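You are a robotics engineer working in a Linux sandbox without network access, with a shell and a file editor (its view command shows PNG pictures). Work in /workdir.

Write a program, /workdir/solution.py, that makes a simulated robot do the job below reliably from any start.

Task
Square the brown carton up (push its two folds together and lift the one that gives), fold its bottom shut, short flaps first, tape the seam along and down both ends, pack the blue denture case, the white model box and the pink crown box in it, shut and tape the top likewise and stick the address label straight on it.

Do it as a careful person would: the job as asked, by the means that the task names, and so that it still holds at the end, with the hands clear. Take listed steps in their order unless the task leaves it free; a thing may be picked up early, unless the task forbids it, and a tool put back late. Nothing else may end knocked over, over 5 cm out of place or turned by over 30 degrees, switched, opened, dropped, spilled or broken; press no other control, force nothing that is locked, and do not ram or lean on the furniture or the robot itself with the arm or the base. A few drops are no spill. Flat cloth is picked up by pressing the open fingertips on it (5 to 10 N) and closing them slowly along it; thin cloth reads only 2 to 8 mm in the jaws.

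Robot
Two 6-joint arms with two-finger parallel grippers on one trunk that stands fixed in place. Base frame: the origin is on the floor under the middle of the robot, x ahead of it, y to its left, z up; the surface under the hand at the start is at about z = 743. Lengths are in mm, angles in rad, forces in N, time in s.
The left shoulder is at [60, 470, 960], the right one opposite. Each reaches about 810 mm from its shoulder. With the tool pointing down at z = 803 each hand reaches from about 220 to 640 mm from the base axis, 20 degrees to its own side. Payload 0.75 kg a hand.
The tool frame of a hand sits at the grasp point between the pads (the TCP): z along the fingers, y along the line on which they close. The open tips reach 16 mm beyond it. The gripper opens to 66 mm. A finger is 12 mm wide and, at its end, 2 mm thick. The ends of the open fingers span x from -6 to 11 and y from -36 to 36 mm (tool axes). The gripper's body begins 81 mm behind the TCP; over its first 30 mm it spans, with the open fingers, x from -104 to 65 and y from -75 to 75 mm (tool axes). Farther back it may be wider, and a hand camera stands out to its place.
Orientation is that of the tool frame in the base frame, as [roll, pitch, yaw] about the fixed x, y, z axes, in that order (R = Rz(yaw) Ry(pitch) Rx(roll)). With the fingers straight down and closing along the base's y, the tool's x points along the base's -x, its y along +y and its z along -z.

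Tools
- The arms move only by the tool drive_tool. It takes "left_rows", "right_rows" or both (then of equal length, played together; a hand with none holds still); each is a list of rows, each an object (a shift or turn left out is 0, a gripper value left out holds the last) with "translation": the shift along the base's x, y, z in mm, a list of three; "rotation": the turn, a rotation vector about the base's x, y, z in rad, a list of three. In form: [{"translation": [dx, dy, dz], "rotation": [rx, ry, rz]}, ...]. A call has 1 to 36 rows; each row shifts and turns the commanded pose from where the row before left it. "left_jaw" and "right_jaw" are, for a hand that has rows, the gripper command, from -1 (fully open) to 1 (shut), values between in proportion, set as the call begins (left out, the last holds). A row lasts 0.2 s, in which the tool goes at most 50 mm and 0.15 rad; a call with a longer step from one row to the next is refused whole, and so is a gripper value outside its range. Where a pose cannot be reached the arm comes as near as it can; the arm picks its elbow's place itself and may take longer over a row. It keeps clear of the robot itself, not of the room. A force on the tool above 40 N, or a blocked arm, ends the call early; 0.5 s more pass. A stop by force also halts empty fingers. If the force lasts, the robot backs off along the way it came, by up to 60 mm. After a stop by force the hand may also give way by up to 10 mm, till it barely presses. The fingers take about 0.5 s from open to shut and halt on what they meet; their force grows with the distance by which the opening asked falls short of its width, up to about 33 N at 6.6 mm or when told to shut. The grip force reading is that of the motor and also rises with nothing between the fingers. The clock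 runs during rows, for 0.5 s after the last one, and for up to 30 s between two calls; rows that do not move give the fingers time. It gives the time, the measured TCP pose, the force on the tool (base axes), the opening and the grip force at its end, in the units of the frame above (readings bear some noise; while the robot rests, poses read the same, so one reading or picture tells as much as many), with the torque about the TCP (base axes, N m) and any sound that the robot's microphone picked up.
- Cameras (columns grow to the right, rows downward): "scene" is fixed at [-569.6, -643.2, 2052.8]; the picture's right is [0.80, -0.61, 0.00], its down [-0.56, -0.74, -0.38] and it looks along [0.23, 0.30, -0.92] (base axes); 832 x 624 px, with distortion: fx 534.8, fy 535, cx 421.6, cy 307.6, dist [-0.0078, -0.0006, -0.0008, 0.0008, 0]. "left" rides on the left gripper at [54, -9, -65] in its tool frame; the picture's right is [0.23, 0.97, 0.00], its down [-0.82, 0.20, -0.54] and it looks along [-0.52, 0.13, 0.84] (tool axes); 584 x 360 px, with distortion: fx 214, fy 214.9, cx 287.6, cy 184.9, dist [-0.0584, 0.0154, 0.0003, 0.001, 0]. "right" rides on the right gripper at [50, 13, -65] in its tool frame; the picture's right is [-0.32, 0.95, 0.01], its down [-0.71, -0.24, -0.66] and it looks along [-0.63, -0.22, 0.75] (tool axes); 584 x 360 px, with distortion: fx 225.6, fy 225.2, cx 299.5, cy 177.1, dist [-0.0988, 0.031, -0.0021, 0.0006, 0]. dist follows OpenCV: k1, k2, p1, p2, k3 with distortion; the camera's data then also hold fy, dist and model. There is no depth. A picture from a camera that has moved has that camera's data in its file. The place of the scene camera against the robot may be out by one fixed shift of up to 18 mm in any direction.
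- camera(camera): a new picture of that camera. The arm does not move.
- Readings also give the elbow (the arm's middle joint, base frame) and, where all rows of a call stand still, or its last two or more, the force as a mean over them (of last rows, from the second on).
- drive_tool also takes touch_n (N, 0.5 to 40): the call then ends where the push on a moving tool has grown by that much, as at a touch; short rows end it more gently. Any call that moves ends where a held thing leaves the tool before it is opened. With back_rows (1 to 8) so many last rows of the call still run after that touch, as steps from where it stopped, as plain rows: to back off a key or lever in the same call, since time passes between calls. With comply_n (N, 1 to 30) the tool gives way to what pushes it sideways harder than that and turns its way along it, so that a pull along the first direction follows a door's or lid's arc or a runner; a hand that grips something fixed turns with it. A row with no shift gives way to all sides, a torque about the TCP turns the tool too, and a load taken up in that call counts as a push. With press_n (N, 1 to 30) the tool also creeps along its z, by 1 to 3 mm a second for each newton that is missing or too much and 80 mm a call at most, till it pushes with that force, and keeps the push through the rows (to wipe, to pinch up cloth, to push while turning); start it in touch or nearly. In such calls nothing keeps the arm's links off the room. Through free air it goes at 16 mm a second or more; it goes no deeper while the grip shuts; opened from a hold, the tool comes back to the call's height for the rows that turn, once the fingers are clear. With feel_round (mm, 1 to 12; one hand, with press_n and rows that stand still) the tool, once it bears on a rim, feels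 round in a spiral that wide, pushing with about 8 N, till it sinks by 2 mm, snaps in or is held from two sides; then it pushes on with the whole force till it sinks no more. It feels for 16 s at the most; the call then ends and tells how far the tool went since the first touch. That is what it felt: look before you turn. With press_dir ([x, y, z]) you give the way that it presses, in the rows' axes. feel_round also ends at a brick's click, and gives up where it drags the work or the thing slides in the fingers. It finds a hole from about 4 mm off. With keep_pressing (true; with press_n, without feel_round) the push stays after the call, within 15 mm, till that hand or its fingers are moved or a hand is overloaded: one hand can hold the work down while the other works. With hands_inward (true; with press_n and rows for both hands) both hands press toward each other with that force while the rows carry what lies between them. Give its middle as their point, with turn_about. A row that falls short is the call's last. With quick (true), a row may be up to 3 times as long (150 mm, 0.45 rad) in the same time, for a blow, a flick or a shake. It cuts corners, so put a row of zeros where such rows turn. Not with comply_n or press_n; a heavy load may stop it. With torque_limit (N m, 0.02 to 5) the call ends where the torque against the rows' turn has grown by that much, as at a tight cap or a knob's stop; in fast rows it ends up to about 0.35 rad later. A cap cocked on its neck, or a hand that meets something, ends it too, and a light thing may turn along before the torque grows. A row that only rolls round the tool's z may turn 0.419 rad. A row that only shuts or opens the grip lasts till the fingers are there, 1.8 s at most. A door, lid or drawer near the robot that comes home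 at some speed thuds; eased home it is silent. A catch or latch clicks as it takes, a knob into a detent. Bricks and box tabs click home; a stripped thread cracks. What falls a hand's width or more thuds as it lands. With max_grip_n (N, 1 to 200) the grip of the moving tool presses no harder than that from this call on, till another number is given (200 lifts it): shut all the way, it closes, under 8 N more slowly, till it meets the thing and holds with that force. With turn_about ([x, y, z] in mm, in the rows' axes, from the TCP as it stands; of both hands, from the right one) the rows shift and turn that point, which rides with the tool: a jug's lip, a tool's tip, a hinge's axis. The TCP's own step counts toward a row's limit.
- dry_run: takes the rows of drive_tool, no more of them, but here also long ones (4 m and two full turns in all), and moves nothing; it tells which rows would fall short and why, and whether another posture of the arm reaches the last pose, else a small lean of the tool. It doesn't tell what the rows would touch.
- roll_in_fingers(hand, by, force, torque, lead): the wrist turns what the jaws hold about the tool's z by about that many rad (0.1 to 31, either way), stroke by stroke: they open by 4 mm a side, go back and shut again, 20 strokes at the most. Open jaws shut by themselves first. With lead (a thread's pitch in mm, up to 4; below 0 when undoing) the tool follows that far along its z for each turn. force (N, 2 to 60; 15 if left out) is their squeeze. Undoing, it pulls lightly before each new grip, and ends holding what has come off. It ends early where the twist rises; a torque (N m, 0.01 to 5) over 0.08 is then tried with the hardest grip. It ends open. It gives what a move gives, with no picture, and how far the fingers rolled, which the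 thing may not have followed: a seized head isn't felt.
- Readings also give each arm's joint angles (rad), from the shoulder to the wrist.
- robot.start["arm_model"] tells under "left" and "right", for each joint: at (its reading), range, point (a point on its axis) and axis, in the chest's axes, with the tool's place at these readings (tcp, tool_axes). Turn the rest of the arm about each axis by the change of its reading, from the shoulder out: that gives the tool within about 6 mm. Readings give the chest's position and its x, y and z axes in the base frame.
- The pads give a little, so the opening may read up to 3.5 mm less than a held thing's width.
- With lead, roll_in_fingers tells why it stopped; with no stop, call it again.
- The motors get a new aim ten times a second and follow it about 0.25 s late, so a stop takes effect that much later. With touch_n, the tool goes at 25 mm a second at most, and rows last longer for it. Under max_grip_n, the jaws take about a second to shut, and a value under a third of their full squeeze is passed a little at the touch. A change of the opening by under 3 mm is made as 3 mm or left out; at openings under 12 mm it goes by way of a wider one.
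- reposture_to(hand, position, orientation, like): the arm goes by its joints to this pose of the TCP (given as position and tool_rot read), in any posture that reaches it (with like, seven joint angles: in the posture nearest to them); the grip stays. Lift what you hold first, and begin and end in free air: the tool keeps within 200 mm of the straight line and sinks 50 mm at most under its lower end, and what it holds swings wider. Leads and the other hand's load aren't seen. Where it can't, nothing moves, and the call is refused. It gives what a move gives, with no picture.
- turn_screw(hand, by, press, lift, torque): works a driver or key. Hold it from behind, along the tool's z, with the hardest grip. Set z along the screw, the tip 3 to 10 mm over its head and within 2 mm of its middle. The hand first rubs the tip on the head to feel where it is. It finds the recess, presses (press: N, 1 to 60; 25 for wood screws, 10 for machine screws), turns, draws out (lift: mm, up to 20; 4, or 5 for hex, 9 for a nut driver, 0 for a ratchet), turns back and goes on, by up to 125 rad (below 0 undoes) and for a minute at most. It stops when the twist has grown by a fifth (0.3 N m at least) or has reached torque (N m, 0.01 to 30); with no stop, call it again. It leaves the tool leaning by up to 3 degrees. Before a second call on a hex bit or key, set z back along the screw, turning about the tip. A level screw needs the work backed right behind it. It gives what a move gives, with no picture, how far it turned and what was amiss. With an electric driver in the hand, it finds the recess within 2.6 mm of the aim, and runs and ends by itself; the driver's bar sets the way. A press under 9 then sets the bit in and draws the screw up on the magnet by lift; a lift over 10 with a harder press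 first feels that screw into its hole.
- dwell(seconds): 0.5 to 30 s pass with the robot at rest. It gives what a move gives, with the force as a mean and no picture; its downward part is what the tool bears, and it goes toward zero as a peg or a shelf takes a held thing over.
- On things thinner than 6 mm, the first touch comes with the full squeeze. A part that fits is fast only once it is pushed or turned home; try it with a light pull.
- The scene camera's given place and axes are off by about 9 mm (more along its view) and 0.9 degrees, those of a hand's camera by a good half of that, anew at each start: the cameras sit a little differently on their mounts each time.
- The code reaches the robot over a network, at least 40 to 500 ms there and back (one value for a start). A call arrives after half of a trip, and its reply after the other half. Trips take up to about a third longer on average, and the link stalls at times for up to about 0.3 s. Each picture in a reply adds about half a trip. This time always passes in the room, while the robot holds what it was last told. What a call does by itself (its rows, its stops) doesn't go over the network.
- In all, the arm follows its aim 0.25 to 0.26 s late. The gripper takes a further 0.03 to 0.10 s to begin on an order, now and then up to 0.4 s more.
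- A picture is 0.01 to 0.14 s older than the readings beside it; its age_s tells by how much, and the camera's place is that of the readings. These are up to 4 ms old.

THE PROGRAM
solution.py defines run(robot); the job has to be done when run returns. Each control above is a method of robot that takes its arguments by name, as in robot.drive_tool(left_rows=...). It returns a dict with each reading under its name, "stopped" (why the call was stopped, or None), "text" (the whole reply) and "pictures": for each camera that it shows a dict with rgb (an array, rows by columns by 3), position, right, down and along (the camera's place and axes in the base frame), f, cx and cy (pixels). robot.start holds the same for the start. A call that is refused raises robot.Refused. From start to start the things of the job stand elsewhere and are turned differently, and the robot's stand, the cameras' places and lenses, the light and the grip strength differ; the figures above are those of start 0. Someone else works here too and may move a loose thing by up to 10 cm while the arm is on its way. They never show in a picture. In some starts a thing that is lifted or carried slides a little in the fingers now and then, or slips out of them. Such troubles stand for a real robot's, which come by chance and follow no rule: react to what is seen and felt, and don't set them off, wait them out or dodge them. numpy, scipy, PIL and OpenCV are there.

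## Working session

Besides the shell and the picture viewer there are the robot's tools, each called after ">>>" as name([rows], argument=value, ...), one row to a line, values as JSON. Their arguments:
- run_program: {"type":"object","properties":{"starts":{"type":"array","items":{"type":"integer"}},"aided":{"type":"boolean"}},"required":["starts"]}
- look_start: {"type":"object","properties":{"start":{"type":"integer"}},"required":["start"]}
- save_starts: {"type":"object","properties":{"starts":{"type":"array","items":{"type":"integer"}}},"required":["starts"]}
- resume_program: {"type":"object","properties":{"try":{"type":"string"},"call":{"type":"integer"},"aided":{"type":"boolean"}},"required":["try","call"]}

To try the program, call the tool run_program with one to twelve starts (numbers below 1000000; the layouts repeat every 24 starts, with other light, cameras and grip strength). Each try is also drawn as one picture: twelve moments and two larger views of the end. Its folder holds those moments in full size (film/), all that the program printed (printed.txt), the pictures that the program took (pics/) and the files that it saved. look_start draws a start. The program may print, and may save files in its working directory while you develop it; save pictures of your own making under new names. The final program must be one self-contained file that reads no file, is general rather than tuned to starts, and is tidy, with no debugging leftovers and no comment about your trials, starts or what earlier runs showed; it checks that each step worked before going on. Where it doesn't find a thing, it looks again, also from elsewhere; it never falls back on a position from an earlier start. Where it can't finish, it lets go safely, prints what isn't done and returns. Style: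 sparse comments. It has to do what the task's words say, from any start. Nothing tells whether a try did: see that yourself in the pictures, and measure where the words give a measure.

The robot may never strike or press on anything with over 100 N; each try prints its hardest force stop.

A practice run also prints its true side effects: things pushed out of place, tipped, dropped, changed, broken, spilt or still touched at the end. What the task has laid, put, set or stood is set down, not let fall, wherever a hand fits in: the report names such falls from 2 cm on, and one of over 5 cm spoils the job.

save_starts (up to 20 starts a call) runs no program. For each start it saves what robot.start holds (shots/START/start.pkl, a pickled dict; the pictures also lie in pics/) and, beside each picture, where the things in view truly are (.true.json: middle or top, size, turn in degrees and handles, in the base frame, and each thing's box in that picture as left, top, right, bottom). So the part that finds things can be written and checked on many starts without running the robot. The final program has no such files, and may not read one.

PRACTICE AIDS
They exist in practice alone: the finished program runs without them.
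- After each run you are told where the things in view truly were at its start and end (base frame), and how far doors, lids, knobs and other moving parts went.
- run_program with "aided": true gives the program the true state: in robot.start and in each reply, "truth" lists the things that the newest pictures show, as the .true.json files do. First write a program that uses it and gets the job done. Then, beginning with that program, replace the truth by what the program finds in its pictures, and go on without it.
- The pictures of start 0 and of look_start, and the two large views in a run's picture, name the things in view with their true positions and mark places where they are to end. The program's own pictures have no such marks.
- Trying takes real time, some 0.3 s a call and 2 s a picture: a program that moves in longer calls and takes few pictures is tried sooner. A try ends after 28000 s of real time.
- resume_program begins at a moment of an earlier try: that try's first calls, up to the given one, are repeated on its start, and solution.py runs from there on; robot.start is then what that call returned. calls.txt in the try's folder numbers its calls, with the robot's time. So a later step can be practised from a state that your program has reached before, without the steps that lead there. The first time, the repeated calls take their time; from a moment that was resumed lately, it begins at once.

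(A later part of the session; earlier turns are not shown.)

```bash
cd /workdir && cat src/f_bench.py src/g_square.py
```

```text
# ---------------------------------------------------------------- the bench

SURVEY = ((330, 400, 1040, 0, 0, 0), (300, 260, 1000, 10, 0, -50), (290, 130, 1060, 5, -10, 0),
          (330, 20, 1020, 20, -50, -25), (420, 130, 1050, 15, -85, 0), (440, 300, 1060, 25, -85, 30),
          (400, 180, 1040, 50, -90, 170), (350, 20, 1060, 45, -25, 150), (340, 260, 1050, 45, -10, 160))
AREA = (130, -720), (820, 470)
SURE = 0.4


def choose(options, margin, enough=8, most=60):
    """The first option with enough margin, or else the best one."""
    best = -np.inf, None
    for option in itertools.islice(options, most):
        best = max(best, (margin(option), option), key=lambda b: b[0])
        if best[0] >= enough:
            break
    return best[::-1]


class Bench(Rig):
    """Knows where the things are and where there is room for them."""

    def __init__(self, robot):
        super().__init__(robot)
        self.carton, self.gun, self.label = Carton(), Gun(), Label()
        self.boxes = [Box('blue denture case', (81, 54, 38), 'blue', 'white', (0.65, 0.47, 0)),
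                      Box('white model box', (78, 54, 46), 'white', 'green', (1, 0.3, 0.35)),
                      Box('pink crown box', (45, 36, 25), 'pink', 'white', (0.74, 0.45, 0))]
        self.floor, self.space = BENCH, None
        self.things['table'] = [span((0, -1000, 0), (1000, 1000, BENCH + 160)), span((570, -1000, 0), (1000, 1000, BENCH + 290))]

    def both(self, way):
        """The values of way for the carton's left end (-1) and its right end (1), by arm."""
        return {self.left: way(-1), self.right: way(1)}

    def pictures(self, *arms):
        self.note(self.robot.dwell(seconds=0.5), [])
        return [View(self, arm, self.robot.camera(camera=arm.name)['pictures'][arm.name]) for arm in arms]

    def station(self, arm, x=300, y=480, z=1060, tilt=0, bearing=0, roll=0):
        self.reach({arm: [Pose((x, y * arm.side, z), pointing(tilt, bearing * arm.side, roll * arm.side))]})

    def tour(self, shift):
        views = []
        for arm in self.arms:
            self.station(self.other(arm))
            for station in SURVEY:
                self.station(arm, *station + shift * vec(20, -40, 15, 0, 10, 15))
                views += self.pictures(arm)
        return views

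    def survey(self):
        things = [self.carton, self.gun, self.label] + self.boxes
        views = [View(self, arm, self.robot.start['pictures'][arm.name]) for arm in self.arms]
        for attempt in range(2):
            views += self.tour(attempt)
            cloud = calibrate(self.arms, views)
            for arm in self.arms:
                balance(arm, views)
            for thing in things:
                if self.accept(thing, *thing.find(views[-20:], AREA, self.floor)) and thing is self.carton:
                    self.floor = thing.x[2]
            missing = [thing.name for thing in things if thing.x is None]
            if not missing:
                break
        else:
            raise Failed('not found: ' + ', '.join(missing))
        self.things['feeder'] = [self.label.feeder]
        self.things['table'] = [span((0, -1000, 0), (1000, 1000, self.floor))]
        cloud = np.column_stack([cloud, np.full(len(cloud), 20)])
        self.things['clutter'] = [cloud[(clearance(cloud[:, None], self.around()) > 0) & (cloud[:, 2] < self.floor + 290)]]
        self.map_table(views)

    def accept(self, thing, x, score):
        if score > SURE:
            self.put(thing, x)
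        return score > SURE

    def put(self, thing, x):
        thing.x, self.things[thing.name] = x, thing.blocks(x)

    def map_table(self, views):
        points, bare, seen = grid(*AREA, 5, self.floor), 0, 0
        border = frame(self.carton.x) @ rim_points(195, 140)
        for view in views:
            tones, inside = view.pick(view.tone, border)
            if inside.mean() > 0.4:
                tone, inside_all = view.pick(cv2.blur(view.tone, (3, 3)), points)
                bare += inside_all & (norm((tone - np.median(tones[inside], axis=0)) / (0.4, 0.14, 0.14), axis=-1) < 1)
                seen += inside_all
        covers = [block for thing in self.boxes + [self.carton, self.gun] for block in self.things[thing.name]]
        free = (bare > 0.35 * seen) | (np.min([block.distance(points) for block in covers], axis=0) < 12)
        free = ndimage.binary_opening(ndimage.binary_closing(free, iterations=2), iterations=2)
        self.space = 5 * (ndimage.distance_transform_edt(free) - ndimage.distance_transform_edt(~free))

    def elbow_room(self, points, *but):
        """How far points on the table lie from the things on it."""
        balls = np.concatenate([points + 15 * UP, np.zeros(points.shape[:-1] + (1,))], -1)
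        return clearance(balls[..., None, :], self.around('table', 'clutter', *but))

    def table_room(self, points):
        column, row = np.moveaxis((points[..., :2] - AREA[0]) / 5, -1, 0)
        return ndimage.map_coordinates(self.space, [row, column], order=1, cval=-99)

    def spots(self, cost, yaws, cell=20):
        """Frames on the table, the cheapest first. The cost gets a function that places points in all frames."""
        cells = grid((240, -320), (640, 300), cell, self.floor).reshape(-1, 1, 3)
        costs = np.array([cost(lambda points: cells + np.reshape(points, (-1, 3)) @ rz(yaw).T, yaw) for yaw in yaws])
        for k, i in zip(*np.unravel_index(np.argsort(costs, axis=None), costs.shape)):
            yield Pose(cells[i, 0], rz(yaws[k]))

    def margin(self, ways, *but, gap=None):
        return min(arm.plan(poses, self.around(*but), gap)[0] for arm, poses in ways.items())

    def look(self, target, arms, distance, attempt=0, slopes=(58, 48, 38)):
        for arm in arms:
            others = self.around() + [self.other(arm).balls(self.other(arm).q)]
            bearing = heading(target - arm.shoulder) + arm.side * (0, 35, -30)[attempt % 3]
            options = (looking(target, bearing + arm.side * b, slope, distance + more)
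                       for more in (0, 50, 100, 170) for b in (0, 25, -25) for slope in slopes)
            self.reach({arm: [choose(options, lambda pose: arm.plan([pose], others, OPEN)[0], 20)[0]]}, OPEN)
        return self.pictures(*arms)

    def locate(self, thing, arms=None, height=0, distance=300, reach=150):
        """Looks at a thing anew, from further sides until it is found."""
        views = []
        for attempt in range(3):
            views += self.look(thing.x[:3] + UP * height, arms or self.arms, distance + 30 * attempt, attempt)
            if len(views) > 1 and self.accept(thing, *thing.find(views, (thing.x - reach, thing.x + reach), self.floor)):
                return views
        raise Failed(f'the {thing.name} is not to be seen')

    def approach(self, thing, arm, plan, gap):
        """Takes a hand to the second pose of the way that plan gives, and again if the thing has been moved meanwhile."""
        for _ in range(4):
            self.reach({arm: plan()}, gap)
            self.move({arm: plan()[1]})
            outline = Outline(thing.blocks, thing.x, self.pictures(arm), step=4)
            if self.accept(thing, *outline.refine(thing.x, (2, 2, 0, 2), (4, 3, 2, 1.5, 1))):
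                return plan()
            self.move({arm: plan()[0]})
            self.locate(thing, [arm])
        raise Failed(f'the {thing.name} does not stay in its place')

    def locate_carton(self):
        height = 1.3 * (self.carton.middle(self.carton.x).p[2] - self.floor)
        return self.locate(self.carton, [arm for arm in self.arms if not len(arm.load)], height, 330, 300)


# ---------------------------------------------------------------- squaring

def beyond(value, limit, scale):
    return (np.maximum(value - limit, 0) / scale) ** 2


def inward(end, tilt, swing=0):
    """A tool that comes from one end of the carton and, if swung, from the robot's side."""
    return pointing(tilt, 90 + end * (90 - swing))


def fold_pose(flat, end, slope=0, slide=0, back=0, lift=0):
    """Fingertips at a fold of the lying carton whose end walls have risen to the slope."""
    if end > 0:
        return flat @ tip_at((30 + slide + back + WIDTH * cosd(slope), 0, lift + max(7.6, 3 + WIDTH * sind(slope))),
                             inward(end, 20), -2)
    tilt = np.interp(slope, (35, 50, 65, 85), (20, 25, 33, 47))
    return flat @ tip_at((slide - back - 170, 0, lift + 10 * sind(tilt) - 0.5), inward(end, tilt), -2)


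RISE = ((24, 0, 13), (36, 0.12, 9), (50, 0.33, 7), (65, 0.62, 5), (85, 1, 3.5))


class Squaring(Bench):
    def squaring_ways(self, flat, slide):
        ways = self.both(lambda e: [fold_pose(flat, e, back=7, lift=70), fold_pose(flat, e, back=7)]
                         + [fold_pose(flat, e, slope, part * slide) for slope, part, _ in RISE])
        ways[self.right] += [fold_pose(flat, 1, slope, slide) for slope in (110, 135)]
        return ways

    def squaring_margin(self, option):
        ways = self.squaring_ways(*option)
        spring = max(norm(arm.spring(arm.ik(way[1])[0], option[0].R[:, 0] * 16)) for arm, way in ways.items())
        return min(self.margin(ways, 'carton', 'table', gap=30) + 4, 60 - spring)

    def squaring_cost(self, placed, yaw):
        moved = norm(placed(rim_points(170, 115)) - frame(self.carton.x) @ rim_points(170, 115), axis=-1).mean(1)
        left, right = (norm((placed((x, 0, 0)) - arm.shoulder)[:, 0, :2], axis=1) for arm, x in zip(self.arms, (-170, 170)))
        return (moved / 60 + beyond(left, 560, 60) + beyond(right, 410, 40) + ((yaw + 85) / 25) ** 2
                + beyond(-self.table_room(placed(rim_points(185, 85) + 30 * EY)).min(1), 0, 6)
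                + beyond(-self.elbow_room(placed(rim_points(170, 115)), 'carton').min(1), -10, 8)
                + beyond(-self.elbow_room(placed(rim_points(215, 25)), 'carton').min(1), -10, 12))

    def slide_flat(self, goal):
        """Draws the flat carton over the table under the fingertips of both hands."""
        start = frame(self.carton.x)
        stages, hands = filled([start, goal], 25, 0.15), {}
        way = lambda hand: [(start @ hand).ahead(-70)] + [stage @ hand for stage in stages]
        for arm in self.arms:
            end = -arm.side
            options = (tip_at((-65 + 85 * end, 0, 10 + 2 * end), inward(end, tilt, swing), 8)
                       for tilt in (20, 30, 40) for swing in (0, 30, 60, -25))
            hands[arm] = choose(options, lambda hand: self.margin({arm: way(hand)}, 'carton', 'table', gap=60), 10)[0]
        self.reach({arm: way(hand) for arm, hand in hands.items()}, 60)
        self.move({arm: (start @ hand).raised(10) for arm, hand in hands.items()})
        self.move({arm: start @ hand for arm, hand in hands.items()}, 4, pushes=self.both(lambda e: -5 * UP), hold=1)
        self.move({arm: [s @ hand for s in stages] for arm, hand in hands.items()}, 8, hold=2,
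                  pushes={arm: 2.5 * unit((goal @ hand).p - (start @ hand).p) - 5 * UP for arm, hand in hands.items()})
        self.press(self.both(lambda e: -3 * UP))
        self.lift(70)
        self.put(self.carton, vec(*goal.p, goal.yaw, *self.carton.x[4:]))

    def make_room(self):
        """Brings the flat carton to where both hands can push its folds. Returns how far it may slide as it rises."""
        for attempt in range(4):
            here = frame(self.carton.x)
            (_, slide), margin = choose(((here, s) for s in (120, 80, 40)), self.squaring_margin, 6)
            if margin >= 6 - 3 * attempt or attempt == 3:
                break
            options = ((spot, s) for spot in self.spots(self.squaring_cost, range(-110, -40, 8), 15) for s in (120, 60))
            (goal, _), better = choose(options, self.squaring_margin, 10, 80)
            if better < margin + 3:
                break
            self.slide_flat(goal)
            self.locate_carton()
        return slide

    def unfold(self, slide, notch):
        """Pushes the folds together and lifts the right one. Tells whether it gave."""
        left, right = self.arms
        flat = frame(self.carton.x)
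        along = flat.R[:, 0]
        self.reach(self.squaring_ways(flat, slide), 30)
        self.move(self.both(lambda e: fold_pose(flat, e, back=7, lift=16)))
        self.settle(left, right)
        self.move(self.both(lambda e: fold_pose(flat, e, back=7, lift=-2.6 * (e + 1))), 4,
                  pushes=self.both(lambda e: -4 * UP), hold=2)
        level = {e: flat.raised(arm.pose.p[2] - fold_pose(flat, e).p[2] + notch * (e > 0)) for e, arm in ((-1, left), (1, right))}
        folds = lambda *how, **more: self.both(lambda e: fold_pose(level[e], e, *how, **more))
        self.move(folds(back=7), 4, pushes=self.both(lambda e: NONE))
        self.settle(right, within=0.6)
        self.move(folds(back=-1), 2)
        self.press({left: 17 * along - 2 * UP, right: -15 * along}, 3)
        for slope, part, force in RISE:
            diagonal = flat.R @ vec(LENGTH + WIDTH * cosd(slope), 0, WIDTH * sind(slope))
            push = unit(diagonal) * force
            if not part:
                self.move({right: right.goal.raised(20)}, 5)
            self.move(folds(slope, part * slide), 7, pushes={left: push * (1, 1, 0), right: -push})
            apart = norm(right.pose @ (-2, 0, 16) - left.pose @ (-2, 0, 16))
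            if self.stopped or slope > 30 and abs(apart - norm(diagonal)) > 9:
                trace('unfold failed', slope, round(apart - norm(diagonal), 1), self.stopped)
                self.move({right: folds(slide=part * slide)[right]} if slope < 40 else {}, 7, pushes=self.both(lambda e: NONE))
                self.move({arm: arm.goal.shifted(-12 * arm.side * along) for arm in self.arms}, 4, gaps=self.both(lambda e: 40))
                self.lift(90)
                return False
        for slope, down, over in ((88, 10, 2), (100, 9, 2.5), (115, 7, 2.5), (136, 4, 3.5), (120, 3, 1.5), (106, 2, 0.5)):
            self.move({right: folds(slope, slide)[right]}, 10, hold=2 * (slope in (88, 136)),
                      pushes={right: flat.R @ ry(-slope) @ vec(-down, 0, over)})
            if slope == 88:
                self.move({left: folds(85, slide, 15, 8)[left]}, 5, pushes={left: NONE})
                self.move({left: [folds(85, slide, 50, 140)[left], folds(85, slide, 230, 190)[left]]})
        self.move({right: [right.goal.ahead(-15), right.goal.ahead(-70)]}, 10, pushes={right: NONE})
        self.put(self.carton, vec(*flat @ (slide - 70, 0, 0), flat.yaw, 0, 0, 0, 0, 0))
        return True

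    def square(self):
        self.locate_carton()
        for notch in (4.2, 5.4, 3.0, 4.2, 6.5, 2.0):
            gave = self.unfold(self.make_room(), notch)
            self.locate_carton()
            if gave:
                return
        raise Failed('the folds do not give')
```

```bash
cd /workdir && sed -n 185,245p src/b_arm.py; cat src/h_fold.py src/y_job.py src/z_dev.py
```

```text
        arms = [a for a in self.arms if a in tracks or a in gaps or a in pushes]
        rows = max([len(t) for t in tracks.values()] + [1]) + hold
        for arm, gap in gaps.items():
            arm.gap = gap
            options[arm.name + '_jaw'] = float(np.clip(1 - 2 * gap / OPEN, -1, 1))
        before = {a: a.push for a in arms}
        for first in range(0, rows, 36):
            for arm in arms:
                track = tracks.get(arm) or [arm.goal_q]
                change = pushes.get(arm, before[arm]) - before[arm]
                options[arm.name + '_rows'] = [
                    arm.row(track[min(i, len(track) - 1)], before[arm] + change * min(1, (i + 1) / min(3, rows)))
                    for i in range(first, min(first + 36, rows))]
            if not self.note(self.robot.drive_tool(**options), arms):
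                return False
        return True

    def note(self, reply, moved):
        self.stopped = reply['stopped'] or ('out of reach' if 'out of reach' in reply['text'] else None)
        self.heard += ''.join(line for line in reply['text'].splitlines() if line.startswith('heard'))
        for arm in self.arms:
            arm.read(reply)
        if self.stopped:
            for arm in moved:
                arm.restart()
        return not self.stopped

    def move(self, ways, step=35, spin=0.11, **options):
        """Takes each arm along straight lines through its poses, in step with the other."""
        ways = {a: [a.goal] + (w if isinstance(w, list) else [w]) for a, w in ways.items()}
        tracks = {a: [] for a in ways}
        for leg in range(1, max(len(w) for w in ways.values())):
            ends = {a: w[leg - 1:leg + 1] for a, w in ways.items() if leg < len(w)}
            rows = max(a.steps_to(b, step, spin) for a, b in ends.values())
            for (arm, (a, b)), i in itertools.product(ends.items(), range(rows)):
                last = (tracks[arm] or [arm.goal_q])[-1]
                q = arm.ik(a.toward(b, (i + 1) / rows), last)
                if arm.room(q) < min(-0.04, arm.room(last)):
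                    raise Failed(f'the {arm.name} arm does not reach {b.p.round()}')
                tracks[arm].append(q)
        return self.play(tracks, **options)

    def route(self, arm, goal):
        """A chain of postures to the goal that stays clear of the things and of the other arm."""
        things = self.around() + [self.other(arm).balls(self.other(arm).q)]
        ends = [arm.goal_q, goal]
        at_ends = clearance([arm.balls(q) for q in ends], things)

        def free(qs):
            need = np.minimum((at_ends - 3 + 40 * cdist(qs, ends)).min(1), 18)
            return (clearance([arm.balls(q) for q in qs], things) > need).all() and min(map(arm.room, qs)) > -0.1

        if free(between(*ends, 2)):
            return ends
        random = np.random.default_rng(0)
        nodes = [arm.ik(arm.fk(q).ahead(-back).raised(up), q)
                 for q in ends for back, up in ((0, 70), (0, 160), (70, 0), (70, 90))]
        nodes += [q - vec(0, up, 0, 0, 0, 0) for q in ends + [sum(ends) / 2] for up in (0.15, 0.4)]
        for spread in (0, 0.25, 0.6):
            nodes += [q + spread * (random.normal(size=6) - vec(0, 1, 0, 0, 0, 0)) for q in np.linspace(*ends, 25) if spread]
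            usable = ends + [q for q in nodes if free([q])]
# ---------------------------------------------------------------- turning over and folding

def clamp_pose(middle, end, grip, out=0):
    y, z, roll, first, last = grip
    tilt = last + (first - last) * middle.R[2, 2] ** 2
    return middle @ tip_at((end * (104 + out + 5 * sind(tilt)), y, z), rx(roll) @ inward(end, 90 - tilt), 3)


def short_flap_pose(rim, end, angle, off=0):
    tilt = np.clip(108 - angle, 30, 82)
    point = vec(102 * end, 0, -3.5) + ry(-end * angle) @ vec(end * (2 + off), 0, 42)
    return rim @ tip_at(point, inward(end, tilt), 3 + 5 * np.clip((tilt + angle - 90) / 4, -1, 1))


def pinch_pose(rim, end, angle, up=4, back=0, inset=0):
    """Fingers astride the foot of a long flap, the inner one on the short flap."""
    return (rim @ Pose((66 * end, (72 - inset) * end, 0), rx(end * angle)) @ tip_at(up * UP, inward(end, 47))).ahead(-back)


def long_flap_pose(rim, end, side, angle, off=0):
    """The back of a finger against a long flap."""
    point = vec(20 * end, 72 * side, 0) + rx(side * angle) @ vec(0, side * (2 + off), 55 - angle / 7)
    tilt = np.interp(norm((rim @ (EY * 72 * side) - SHOULDER * (1, -end, 1))[:2]), (680, 750), (40, 56))
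    return rim @ tip_at(point + EY * side * 9 * min(1, 2.5 * cosd(angle)), inward(end, tilt, 10 * (side < 0)), 8)


def long_flap_push(rim, side, angle):
    return rim.R @ rx(side * angle) @ EY * -side


def tent_pose(rim, z):
    return rim @ tip_at((-72, 0, z + 2), inward(-1, 36), 8)


class Folding(Bench):
    def turning_ways(self, spot, grip):
        carton = self.carton
        height = carton.middle(carton.x).p[2] - self.floor
        near, far = HEIGHT / 2 + FLAP * (carton.flaps[NEAR] < 45), HEIGHT / 2 + FLAP * (not carton.lower)
        bulk = span((0, -74, -far - 1), (0, 74, near + 1)).corners @ rx(90 * carton.lying).T
        start = frame(carton.x) @ Pose(EX * sind(carton.x[4]) * grip[carton.lying])
        stages = []
        for t, lift in [(0, 12), (0, 55)] + [(t, 55) for t in np.linspace(0, 1, 7)[1:]] + [(1, 12), (1, 0)]:
            stage = start.toward(spot, t) @ Pose(R=rx(-90 * t))
            stages.append(stage.raised(lift - (bulk @ stage.R[2]).min()))
        start = start.raised(height)
        return self.both(lambda e: [clamp_pose(start, e, grip, 25).raised(60), clamp_pose(start, e, grip, 14)]
                         + [clamp_pose(stage, e, grip) for stage in [start] + stages]
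                         + [clamp_pose(stages[-1], e, grip, 18), clamp_pose(stages[-1], e, grip, 35).raised(90)])

    def turn_over(self, spots, later=lambda spot: 99):
        """Takes the carton between both hands and gives it a quarter turn away from the robot."""
        carton = self.carton
        y, z = (-38, 5) if not carton.lying else (-19, 38) if carton.lower else (-5, 38)
        grips = [(y, z, roll + 14 * (y == -19), *tilts) for tilts in ((12, 12), (20, 20), (15, 0)) for roll in (45, 60)]
        way_for = lambda spot: choose((self.turning_ways(spot, g) for g in grips), lambda w: self.margin(w, 'carton', gap=60))
        spot, margin = choose(spots, lambda s: m if (m := later(s)) < 0 else min(m, way_for(s)[1]))
        ways, _ = way_for(spot)
        trace('turn to', spot.p[:2], round(spot.yaw), round(margin))
        self.reach(ways, 60)
        self.move({arm: way[1] for arm, way in ways.items()})
        self.settle(*self.arms, within=2)
        self.move({arm: way[2] for arm, way in ways.items()}, 5)
        for first, last in ((2, 2), (3, 5), (6, 8), (9, 11), (12, 12)):
            squeeze = 4.5 * unit(ways[self.right][last].p - ways[self.left][last].p)
            self.move({arm: way[first:last + 1] for arm, way in ways.items()}, 6 if first == last else 15, hold=2 * (first == last),
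                      pushes=self.both(lambda e: -e * squeeze))
        self.press(self.both(lambda e: NONE))
        self.move({arm: way[13:] for arm, way in ways.items()}, 15)
        if not carton.lying:
            carton.lower = 90
        carton.lying = not carton.lying
        self.put(carton, vec(*spot.p, spot.yaw, carton.x[4] * (not carton.lower), 0, 0, 0, 0))
        self.locate_carton()

    def folding_ways(self, rim, sides=1):
        return [self.both(lambda e: [short_flap_pose(rim, e, 0, 35)] + [short_flap_pose(rim, e, a) for a in (0, 45, 92)]),
                self.both(lambda e: [pinch_pose(rim, e, 0).raised(100)] + [pinch_pose(rim, e, a) for a in (0, 45)]),
                self.both(lambda e: [long_flap_pose(rim, e, sides * e, 20, 25).ahead(-60)]
                          + [long_flap_pose(rim, e, sides * e, a) for a in (20, 90)])]

    def fold_short_flaps(self):
        rim = self.carton.rim
        self.reach(self.folding_ways(rim)[0], 62)
        self.move(self.both(lambda e: short_flap_pose(rim, e, 0, 10)))
        self.settle(*self.arms, within=2)
        self.move(self.both(lambda e: short_flap_pose(rim, e, 0)), 5)
        for angles in np.linspace(0, 92, 9)[1:].reshape(4, 2):
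            self.move(self.both(lambda e: [short_flap_pose(rim, e, a) for a in angles]), 7,
                      pushes=self.both(lambda e: rim.R @ ry(-e * angles[1]) @ EX * -3 * e))
        self.move(self.both(lambda e: [short_flap_pose(rim, e, a, 3) for a in (80, 65)]), 10,
                  pushes=self.both(lambda e: NONE))
        self.lift(90)
        self.put(self.carton, changed(self.carton.x, [5 + LEFT, 5 + RIGHT], 48))
        self.locate_carton()

    def shove(self, poses, ways, force):
        """Moves soft arms against a springy flap, adding force until they arrive. Returns that force."""
        self.move(poses, 7, pushes={arm: way * force for arm, way in ways.items()})
        for _ in range(3):
            lag = np.mean([arm.lag @ way for arm, way in ways.items()])
            if abs(lag) < 3 or self.stopped:
                break
            force = np.clip(force + 0.8 * lag / np.mean([arm.spring(arm.goal_q, way) @ way for arm, way in ways.items()]), 0, 10)
            self.press({arm: way * force for arm, way in ways.items()}, 1)
        return force

    def start_long_flaps(self):
        """Holds the short flaps down while the long ones are bent over them, and creases the near one."""
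        left, right = self.arms
        rim = self.carton.rim
        pinch = lambda *how, **more: self.both(lambda e: pinch_pose(rim, e, *how, **more))
        self.reach(self.folding_ways(rim)[1], 30)
        self.move(pinch(0, 84, 6, 3))
        self.settle(left, right)
        self.move(pinch(0, 22, 7, 3), 12)
        self.move(pinch(0, inset=3), 8, pushes=self.both(lambda e: -4 * UP))
        self.move(pinch(0), gaps=self.both(lambda e: 0), hold=3, max_grip_n=200)
        self.move(self.both(lambda e: [pinch_pose(rim, e, a) for a in (25, 47)]), spin=0.07)
        self.move({left: pinch(22)[left]}, pushes={left: NONE})
        self.jaws({left: 20}, 2)
        self.move({left: pinch(22, 100, 10)[left]}, 20)
        self.move({left: [long_flap_pose(rim, -1, -1, 20, 30).ahead(-50).raised(15), long_flap_pose(rim, -1, -1, 20, 12)]}, gaps={left: 14})
        force = 4
        for angle in (40, 65, 88):
            force = self.shove({left: long_flap_pose(rim, -1, -1, angle)}, {left: long_flap_push(rim, -1, angle)}, force + 1)
        self.move({left: [long_flap_pose(rim, -1, -1, 50, 20).ahead(-back) for back in (0, 90)]}, 12, pushes={left: NONE})
        self.move({right: pinch(22)[right]}, pushes={right: NONE})
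        self.jaws({right: 20}, 2)
        self.move({right: pinch(22, 100, 10)[right]}, 20)
        self.put(self.carton, vec(*self.carton.x[:5], 80, 80, 44, 22))
        self.locate_carton()

    def crease_long_flaps(self):
        rim, force = self.carton.rim, 4
        sides, _ = choose((1, -1), lambda k: self.margin(self.folding_ways(rim, k)[2], 'carton'), 12)
        rest = {-sides: self.carton.flaps[NEAR], sides: self.carton.flaps[FAR]}
        self.reach(self.folding_ways(rim, sides)[2], 14)
        self.move(self.both(lambda e: long_flap_pose(rim, e, sides * e, rest[e], 14)))
        for part in (0.15, 0.45, 0.75, 1):
            angles = {e: a + part * (88 - a) for e, a in rest.items()}
            force = self.shove(self.both(lambda e: long_flap_pose(rim, e, sides * e, angles[e])),
                               self.both(lambda e: long_flap_push(rim, sides * e, angles[e])), force + 0.7)
        self.move(self.both(lambda e: long_flap_pose(rim, e, sides * e, 50, 20)), 12, pushes=self.both(lambda e: NONE))
        self.lift(50)
        self.put(self.carton, vec(*self.carton.x[:5], 85, 85, 44, 44))
        self.locate_carton()


# ---------------------------------------------------------------- the job

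class Job(Squaring, Folding, Taping):
    def work_cost(self, placed, yaw):
        left, right = (norm((placed(NONE) - arm.shoulder)[:, 0, :2], axis=1) for arm in self.arms)
        return (beyond(left, 620, 60) + beyond(right, 500, 35) + ((yaw + 72) / 15) ** 2
                + beyond(-self.table_room(placed(rim_points(104, 74))).min(1), -35, 8)
                + beyond(-self.elbow_room(placed(rim_points(104, 74)), 'carton').min(1), -45, 12))

    def work_spots(self):
        return self.spots(self.work_cost, range(-100, -40, 8))

    def stand_on_top(self):
        def later(spot):
            rim = spot.raised(HEIGHT + FLAP)
            return min(self.margin(ways, 'carton') for ways in self.folding_ways(rim) + self.taping_ways(rim))
        self.turn_over(self.work_spots(), later)

import pickle, time, os, sys, traceback
np.set_printoptions(precision=1, suppress=True, linewidth=170)
class Spy:
    def __init__(s, robot, n=0, T=None):
        s.r = robot; s.start = robot.start; s.Refused = robot.Refused; s.n = n; s.T = T or {}; s.now = {}; s.fresh = set(); s.t0 = time.time()
        s.note(robot.start); s.last = robot.start; s.file = open('log.txt', 'w')
    def note(s, o):
        if o.get('truth') is not None:
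            s.now = {t['name']: t for t in o['truth']}; s.T.update(s.now); s.fresh |= set(s.now)
    def log(s, *a): print('#%d' % s.n, *a, file=s.file, flush=True)
    def __getattr__(s, name):
        if name.startswith('__'): raise AttributeError(name)
        def f(**kw):
            s.n += 1
            try: o = getattr(s.r, name)(**kw)
            except s.Refused as e:
                s.log('REFUSED', name, e); raise
            s.note(o)
            if name in ('drive_tool', 'reposture_to'):
                s.last = o; s.fresh = set()
                extra = [l for l in o['text'].split('\n') if l and not l.startswith(('left_', 'right_', 'left joints', 'right joints', 'chest', 'time', 'stops so far'))]
                if extra: s.log('  ', ' | '.join(extra)[:200])
            return o
        return f
    def state(s):
        out = []
        for n, t in s.now.items():
            if 'carton' in n and 'leaflet' not in n and 'inside' not in n and t.get('size', [0])[0] < 250:
                n = ''.join('k' if w == 'back' else w[0] for w in n.split()[2:] if w != 'flap') or 'C'
                if n in ('kw', 'rw') or abs(t.get('now', 9)) < 2: continue
                out.append('%s=%d' % (n, t['now']) if 'now' in t else '%s=%s y%d t%d' % (n, [int(v) for v in t['centre']], t['yaw'], t['tilt']))
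        return ' '.join(sorted(out))
class Pk(pickle.Pickler):
    def persistent_id(s, o):
        if isinstance(o, type) and globals().get(o.__name__) is o and o is not Rotation: return o.__name__
        if isinstance(o, Spy): return '@robot'
class Un(pickle.Unpickler):
    def persistent_load(s, n): return globals().get('spy') if n == '@robot' else globals()[n]
def dump(o, name):
    with open(name, 'wb') as f: Pk(f, 4).dump(o)
def undump(name): return Un(open(name, 'rb')).load()
def trace(*a):
    if 'spy' not in globals(): return print(*a)
    spy.log('>', *a)
    if a[0] == 'FAILED': print(spy.n, *a)
View.__getstate__ = lambda s: {k: v for k, v in s.__dict__.items() if k not in ('tone', 'lines')}
def instrument():
    acc, pic = Bench.accept, Bench.pictures
    def accept(s, thing, x, score):
        if s.space is not None or score < .5: trace('see', thing.name.split()[0], ' '.join('%.0f' % v for v in x), '%.2f' % score, spy.state() if thing is s.carton else [(t['centre'], t['yaw']) for n, t in spy.now.items() if n.endswith(thing.name)])
        return acc(s, thing, x, score)
    def pictures(s, *arms):
        v = pic(s, *arms); spy.now = {k: spy.T[k] for k in spy.fresh}
        if s.space is not None: dump((s, v, spy.now), 'v%d.pkl' % spy.n)
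        return v
    note0 = Rig.note
    def note(s, reply, moved):
        goals = {a: a.goal for a in moved}; push = {a: a.push for a in moved}; ok = note0(s, reply, moved)
        if moved and s.space is not None:
            C = frame(s.carton.x) if s.carton.lying else s.carton.rim; I = lambda v: ','.join('%.0f' % k for k in v)
            at = [f for f in traceback.extract_stack() if f.name not in Rig.__dict__ and f.name[0] != '<'][-1]
            spy.log('%s:%d' % (at.name, at.lineno), *['%s tip %s lag %s push %s F %s w%.0f' % (a.name[0].upper(), I(C.inv() @ (a.pose @ (2.5, 0, 16))), I(C.R.T @ (goals[a].p - a.pose.p)), I(C.R.T @ push[a]), I(C.R.T @ a.force), a.width) for a in moved])
        return ok
    Bench.accept, Bench.pictures, Rig.note = accept, pictures, note
def dev(robot, steps, state=None):
    global spy
    spy = Spy(robot); instrument()
    if state: job, spy.n, spy.T = undump('/workdir/runs/%s.pkl' % state)
    else: job = Job(spy)
    for step in steps.split():
        try: eval('job.' + step + '()' * ('(' not in step))
        except Failed as e: trace('FAILED', step, e, [f.name + ':%d' % f.lineno for f in traceback.extract_tb(e.__traceback__)[2:]]); dump((job, spy.n, spy.T), 'fail.pkl'); break
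        dump((job, spy.n, spy.T), '%d.pkl' % spy.n); trace('==', step, 'cpu %.0f' % time.process_time())
    return job
def true_grip(job):
    t = spy.now.get('red tape gun') if 'spy' in globals() else None
    if not t: return ''
    c, h = job.right.pose.inv() @ vec(*t['centre']), job.right.pose.inv() @ vec(*t['handles'][0]); d = c - h
    return 'true swing %.0f pry %.0f h %s' % (deg(np.arctan2(d[2], -d[0])), deg(np.arcsin(d[1] / norm(d)) - np.arctan2(17, 93)), h.round())
```

```bash
cd /workdir && cat src/i_tape.py; cat go.sh tr.sh mk.sh env.py sv.py; cat dry.py | head -120
```

```text
# ---------------------------------------------------------------- taping

def gun_arc(gun, angle, slip=0):
    """The hand that holds the lying gun up by its handle while its nose stays on the table."""
    drawn = np.clip(norm((gun.p - SHOULDER * (1, -1, 1))[:2]) - 550, 0, 140) * min(angle / 36, 1)
    return gun @ Pose(vec(10 - drawn, 36, -28) + ry(angle) @ vec(slip - 246, 0, 24), pointing(5 + 0.3 * angle)).ahead(-13)


def gun_pose(rim, x, z, nose):
    """The gun with its roller at x and z in the plane of the seam, its nose swung from down toward the right end."""
    return rim @ Pose((x, 0, z), ry(90 - nose) @ rx(-90))


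def tent_pose(rim, z):
    return rim @ tip_at((-72, 0, z + 2), inward(-1, 36), 8)


def rest_pose(rim, z=0):
    return rim @ tip_at((-15, -57, z + 2), inward(-1, 55, 55), 8)


SHOWN = 60, 85, -20


class Taping(Bench):
    def taping_ways(self, rim):
        stroke = ((-132, -43, -2), (-138, 20, -25), (30, 10, -30), SHOWN, (128, 10, -86), (114, -26, -88), (225, -20, -74))
        grip = HeldGun.grip(HeldGun(self.right).x)
        return [{self.left: [tent_pose(rim, 60), tent_pose(rim, 0)], self.right: [gun_pose(rim, *s) @ grip for s in stroke]},
                {self.left: [rest_pose(rim, 60), rest_pose(rim)]}]

    def carry_gun(self, *swings):
        self.right.load = np.vstack([carried(self.held.grip(changed(self.held.x, 3, s)).inv(), self.held.bulk) for s in swings])

    def take_gun(self):
        right, gun = self.right, self.gun

        def plan():
            arc = [gun_arc(gun.pose(gun.x), a) for a in range(0, 73, 12)]
            return [arc[0].raised(110), arc[0].raised(45)] + arc + [arc[-1].raised(70)]

        for _ in range(3):
            way = self.approach(gun, right, plan, 46)
            self.move({right: way[2].raised(26)})
            self.settle(right)
            self.move({right: way[2]}, 10)
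            self.settle(right)
            self.jaws({right: 0}, 4, max_grip_n=200)
            if 15 < right.width < 26:
                right.weight = 3
                self.move({right: way[3:-1]}, 20)
                right.weight = 4.5
                self.move({right: way[-1]}, 15, hold=2)
            if 15 < right.width < 30:
                break
            right.weight = 0
            self.jaws({right: 50})
            self.lift(60, right)
            self.locate(gun, [right])
        else:
            raise Failed('the tape gun does not stay in the hand')
        del self.things[gun.name]
        self.held = HeldGun(right)
        self.carry_gun(95, 115, 138)
        self.station(self.left, y=350)
        shown = gun_pose(self.carton.rim, *SHOWN) @ self.held.grip(self.held.x)
        self.reach({right: [shown] + self.taping_ways(self.carton.rim)[0][right]})
        self.tilt_gun(26)

    def tilt_gun(self, angle):
        pivot = Pose(self.right.goal.ahead(-120).p, self.carton.rim.R)
        tilted = pivot @ Pose(R=rx(angle)) @ pivot.inv() @ self.right.goal
        self.move({self.right: tilted.raised(30 * (angle < 0))}, spin=0.06, hold=3)

    def swing_gun(self):
        """Tilts the hand until the gun's weight has swung it to an angle that suits the arm."""
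        self.measure_gun()
        for more in range(22, 42, 4):
            short = 140 - self.held.x[3]
            if abs(short) < 6:
                break
            self.tilt_gun(short + more * np.sign(short))
            self.measure_gun()

    def lay_gun(self):
        right, place = self.right, self.gun.pose(self.gun.x)
        arc = [gun_arc(place, a, self.held.x[0]) for a in range(72, -1, -6)]
        self.carry_gun(95, 115, 138)
        self.station(right, 420, 440, 1090, 15)
        self.station(right, 380, 440, 1070, -17)
        self.carry_gun(97)
        self.reach({right: [arc[0].raised(50)] + arc})
        self.settle(right, within=3)
        right.weight = 3
        self.move({right: arc[0]}, 8)
        right.weight = 1
        self.move({right: arc[1:]}, 20, hold=2)
        right.weight, right.load = 0, NO_LOAD
        self.jaws({right: 46})
        self.lift(90, right)
        self.put(self.gun, self.gun.x)
        self.locate(self.gun, [right])

    def measure_gun(self):
        """Shows the gun to the left hand's camera."""
        self.guide(self.carton.rim, [SHOWN], step=25)
        views = []
        for attempt in range(3):
            views += self.look(self.carton.rim @ (40, 0, 135), [self.left], 370, attempt, (24, 16, 34))
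            if attempt:
                x, share = self.held.find(views)
                trace('held', x.round(), round(share, 2), true_grip(self))
                if share > SURE:
                    self.held.x = x
                    self.carry_gun(x[3])
                    self.guide(self.carton.rim, [SHOWN], step=25)
                    return
        raise Failed('the tape gun is not to be seen in the hand')

    def guide(self, rim, stops, push=(0, 0), step=8, pry=None, hold=0):
        """Takes the roller through the stops. Returns what was heard."""
        if pry is not None:
            self.held.x[4] = pry
        grip, self.heard = self.held.grip(self.held.x), ''
        way = filled([self.right.goal @ grip.inv()] + [gun_pose(rim, *stop) for stop in stops], 500, 0.08)
        self.move({self.right: [gun @ grip for gun in way[1:]]}, step, hold=hold,
                  pushes={self.right: rim.R @ vec(push[0], 0, push[1])})
        return self.heard

    def stick(self, rim, clear, touching, push, pry):
        """Presses the roller on, a little to either side if need be, until the tape takes. Returns that line."""
        loose = self.held.x[4]
        for harder, y in ((1, 0), (1.2, 0), (1.15, 9), (1.15, -9)):
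            line = rim @ Pose(EY * y)
            self.guide(line, [clear], pry=loose)
            self.settle(self.right, within=2)
            if 'rip' in self.guide(line, [touching], vec(*push) * harder, 6, pry * harder, 4):
                trace('stick', touching, harder, y)
                return line
        self.guide(rim, [clear], pry=loose)

    def hold_flaps(self):
        left, rim = self.left, self.carton.rim
        self.reach({left: [tent_pose(rim, 75).ahead(-30), tent_pose(rim, 0)]}, OPEN)
        self.move({left: tent_pose(rim, 55)})
        self.settle(left)
        self.move({left: tent_pose(rim, 18)}, 6, pushes={left: -8 * UP})
        self.move({left: tent_pose(rim, 0)}, 6, pushes={left: -14 * UP}, gaps={left: 36}, hold=2)

    def hold_edge(self):
        left, rim = self.left, self.carton.rim
        self.reach({left: [rest_pose(rim, 30).ahead(-40), rest_pose(rim)]}, 14)
        self.move({left: rest_pose(rim, 16)})
        self.settle(left, within=2)
        self.move({left: rest_pose(rim)}, 5, pushes={left: -14 * UP}, hold=1)

    def let_go(self):
        self.move({self.left: [self.left.goal.raised(25), self.left.goal.raised(50).ahead(-50)]}, 12, pushes={self.left: NONE})

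    def tape_right(self):
        """Tapes from the middle of the seam over the right end and down."""
        rim = self.carton.rim
        self.hold_flaps()
        if line := self.stick(rim, (22, 35, -30), (22, 12, -30), (0, -7), -1):
            self.guide(line, [(94, 12, -30)], (1, -7), 6)
            self.guide(line, [(128, 16, -35), (132, 6, -82), (130, -20, -82)], step=14, pry=-3)
            if line := self.stick(line @ Pose(-5 * EY), (126, -20, -82), (114, -20, -82), (-5, 0), -6):
                self.guide(line, [(114, -50, -82)], (-6, 0), 4, hold=1)
            self.guide(rim, [(150, -45, -76), (225, -35, -68), (215, 70, -30)], step=14)
            self.put(self.carton, changed(self.carton.x, range(5, 9), 90))

    def tape_left(self):
        """Tapes up the left end and along the seam."""
        rim = self.carton.rim
        self.hold_edge()
        over = [(-100, 50, -28), (-138, 20, -25), (-138, -10, -15)]
        self.guide(rim, over, step=25)
        if line := self.stick(rim, (-132, -43, -6), (-114, -43, -4), (5, 0), 10):
            self.guide(line, [(-124, -12, -14), (-114, 22, -28), (-90, 26, -28)], step=12, pry=1)
            if line := self.stick(rim, (-88, 20, -28), (-88, 12, -28), (0, -7), 0):
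                self.guide(line, [(50, 12, -30)], (1, -7), 7)
            self.guide(rim, [(60, 60, -30), (180, 70, -30)], step=20)
        else:
            self.guide(rim, over[::-1], step=25)

    def bare_spots(self):
        """The places along the seam and down the ends, from the middle, that show no tape."""
        views, rim = self.locate_carton(), self.carton.rim
        for arm in self.arms:
            views += self.look(rim @ (-104 * arm.side, 0, -10), [arm], 290, 2, (40, 48, 32))
        along = np.array([s for s in range(-136, 137, 4) if not 96 < abs(s) < 112])
        down = np.maximum(abs(along) - 104, 0)
        path = np.column_stack([np.clip(along, -104, 104), 0 * along, -down])
        normals = np.where(down[:, None] > 0, np.sign(along)[:, None] * EX, UP) @ rim.R.T
        taped = False
        for view in views:
            tone, seen = view.pick(view.tone, rim @ (path + vec(-12, -6, 6, 12, -44, -36, 36, 44)[:, None, None] * EY))
            warmth, facing = tone[..., 1:].sum(-1), (unit(view.pose.p - rim @ path) * normals).sum(1)
            taped |= seen.all(0) & (facing > 0.2) & (warmth[:4].mean(0) - warmth[4:].mean(0) > 0.22)
        return along[~taped]

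    def tape(self):
        pieces = [self.tape_right, self.tape_left]
        for _ in range(4):
            self.take_gun()
            for piece in pieces:
                self.swing_gun()
                self.locate_carton()
                if piece == self.tape_right or self.carton.flaps[NEAR:].min() > 75:
                    piece()
                    self.let_go()
            self.measure_gun()
            self.lay_gun()
            bare = self.bare_spots()
            trace('bare', bare)
            pieces = [piece for piece, end in ((self.tape_right, 1), (self.tape_left, -1)) if (end * (bare - 30) > 0).any()]
            if not pieces:
                return
        raise Failed('the tape does not cover the seam')

#!/bin/sh
# go.sh 'steps' [state] : builds a dev solution
cd /workdir; ( [ -f exp/more.py ] && cat exp/more.py; echo "def run(robot): dev(robot,'''$1''','$2')" ) > exp/r.py; ./mk.sh r
#!/bin/sh
# tr.sh run [pattern]: trace lines of the runs
cd /workdir; for d in runs/$1*; do echo "## $d"; grep -E '^#[0-9]+ (>|REFUSED|   stopped)' $d/log.txt | grep -E "${2:-.}" | sed 's/^#//; s/ > / /; s/; the commanded.*//; s/(the readings.*//' | cut -c1-150; done
#!/bin/sh
# mk.sh [exp]: builds solution.py from src/[a-y]_*.py (+ dev harness and an experiment)
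cd /workdir; cat src/[a-y]_*.py > solution.py
[ -n "$1" ] && cat src/z_dev.py exp/$1.py >> solution.py
python3 -m py_compile solution.py
import glob as _g
for _f in sorted(_g.glob('/workdir/src/[a-z]_*.py')): exec(compile(open(_f).read(),_f,'exec'))
def sheet(ims,cols,scale=1,out='/workdir/v/a.png'):
    ims=[cv2.resize(i,None,fx=scale,fy=scale,interpolation=cv2.INTER_AREA if scale<1 else cv2.INTER_CUBIC) for i in ims]
    h=max(i.shape[0] for i in ims)+2; w=max(i.shape[1] for i in ims)+2
    M=np.zeros((h*((len(ims)-1)//cols+1),w*cols,3),np.uint8)
    for k,i in enumerate(ims): M[k//cols*h:k//cols*h+i.shape[0],k%cols*w:k%cols*w+i.shape[1]]=i
    cv2.imwrite(out,M[...,::-1])
"""sv.py run/vN [-n]: refit the carton on a saved look and draw it"""
exec(open('/workdir/t1.py').read())
ims=[]
for f in sys.argv[1:]:
    if f[0]=='-': continue
    job,views,T=undump(f'runs/{f}.pkl'); c=job.carton; t=time.process_time()
    x,s=c.find(views,(c.x-300,c.x+300),job.floor); S=Spy.__new__(Spy); S.now=T
    print(f,'prior',c.x.round(),'\n  fit',x.round(),'%.2f'%s,S.state(),'cpu %.1f'%(time.process_time()-t))
    O=Outline(c.blocks,x,views,step=12); ims+=[draw(v,O,x,k=1)[::-1,::-1] for v in views]
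sheet(ims,2)
"""kinematic dry run from data/jN.pkl (or a run state): dry.py 'steps' N|path ..."""
exec(open('/workdir/t1.py').read())
def where(): return [f'{f.name}:{f.lineno}' for f in traceback.extract_stack() if f.filename[-12:-3].strip('/') and '/src/' in f.filename and 'b_arm' not in f.filename and 'z_dev' not in f.filename][-2:]
class Fake:
    class Refused(Exception): pass
    rows=calls=pics=0
def arrive(a,q): a.goal_q=q; a.raw_q=q-a.offset; a.raw=a.fk(a.raw_q); a.width=a.gap
def play(self,tracks,pushes=None,gaps=None,hold=0,**o):
    n=max([len(t) for t in tracks.values()]+[0]); at=lambda a,i:(tracks.get(a) or [a.goal_q])[min(i,len(tracks.get(a) or [0])-1)]; Fake.rows+=n+hold+2.5; Fake.calls+=1
    for a,v in (gaps or {}).items(): a.gap=a.width=v
    cl=[clearance(self.left.balls(at(self.left,i)),[self.right.balls(at(self.right,i))]) for i in range(0,n,2)]
    if cl and min(cl)<4: print('    arms %.0f'%min(cl),where())
    for a,t in tracks.items():
        if not t: continue
        r=[a.room(q) for q in t]; i=int(np.argmin(r)); j=abs(np.diff([a.goal_q]+t,axis=0)).max(); w=min(abs(q[4]) for q in t)
        if r[i]<.04 or j>.45 or w<.12 and not o.get('hop'): print('   ',a.name,'room %.2f jump %.2f wrist %.2f'%(r[i],j,w),deg(t[i]).round(),where())
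        B=[a.balls(q) for q in t[::-2]]
        for name,th in self.things.items():
            if name not in('carton',) and th and (c:=clearance(B,th).min())<-9 and '-c' in sys.argv: print('   ',a.name,name,round(c),where())
        arrive(a,t[-1])
    return True
Rig.play=play; Rig.hop=lambda s,a,q:play(s,{a:between(a.goal_q,q)},hop=1)
def pictures(s,*arms): Fake.pics+=len(arms); return [None]*len(arms)
Bench.pictures=pictures
for c in (Carton,Box,Gun,Label): c.find=lambda s,*a:(s.x,1)
if os.path.exists('/workdir/dry_more.py'): exec(open('/workdir/dry_more.py').read())
if '-v' not in sys.argv: trace=lambda *a:a[0] in('turn to','pack') and print('  ',*a)
for s in sys.argv[2:]:
    if s[0]=='-': continue
    job=undump(f'data/j{s}.pkl') if s.isdigit() else undump(f'runs/{s}.pkl')[0]; job.robot=Fake; t=time.process_time(); Fake.rows=Fake.calls=Fake.pics=0
    for a in job.arms: arrive(a,a.goal_q)
    try:
        for step in sys.argv[1].split(): eval('job.'+step+'()'*('(' not in step))
    except Failed as e: print('   FAILED',step,e,[f.name+':%d'%f.lineno for f in traceback.extract_tb(e.__traceback__)[2:]])
    print(s,'sim %.0fs calls %d pics %d cpu %.1f'%(Fake.rows*.2,Fake.calls,Fake.pics,time.process_time()-t))
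```

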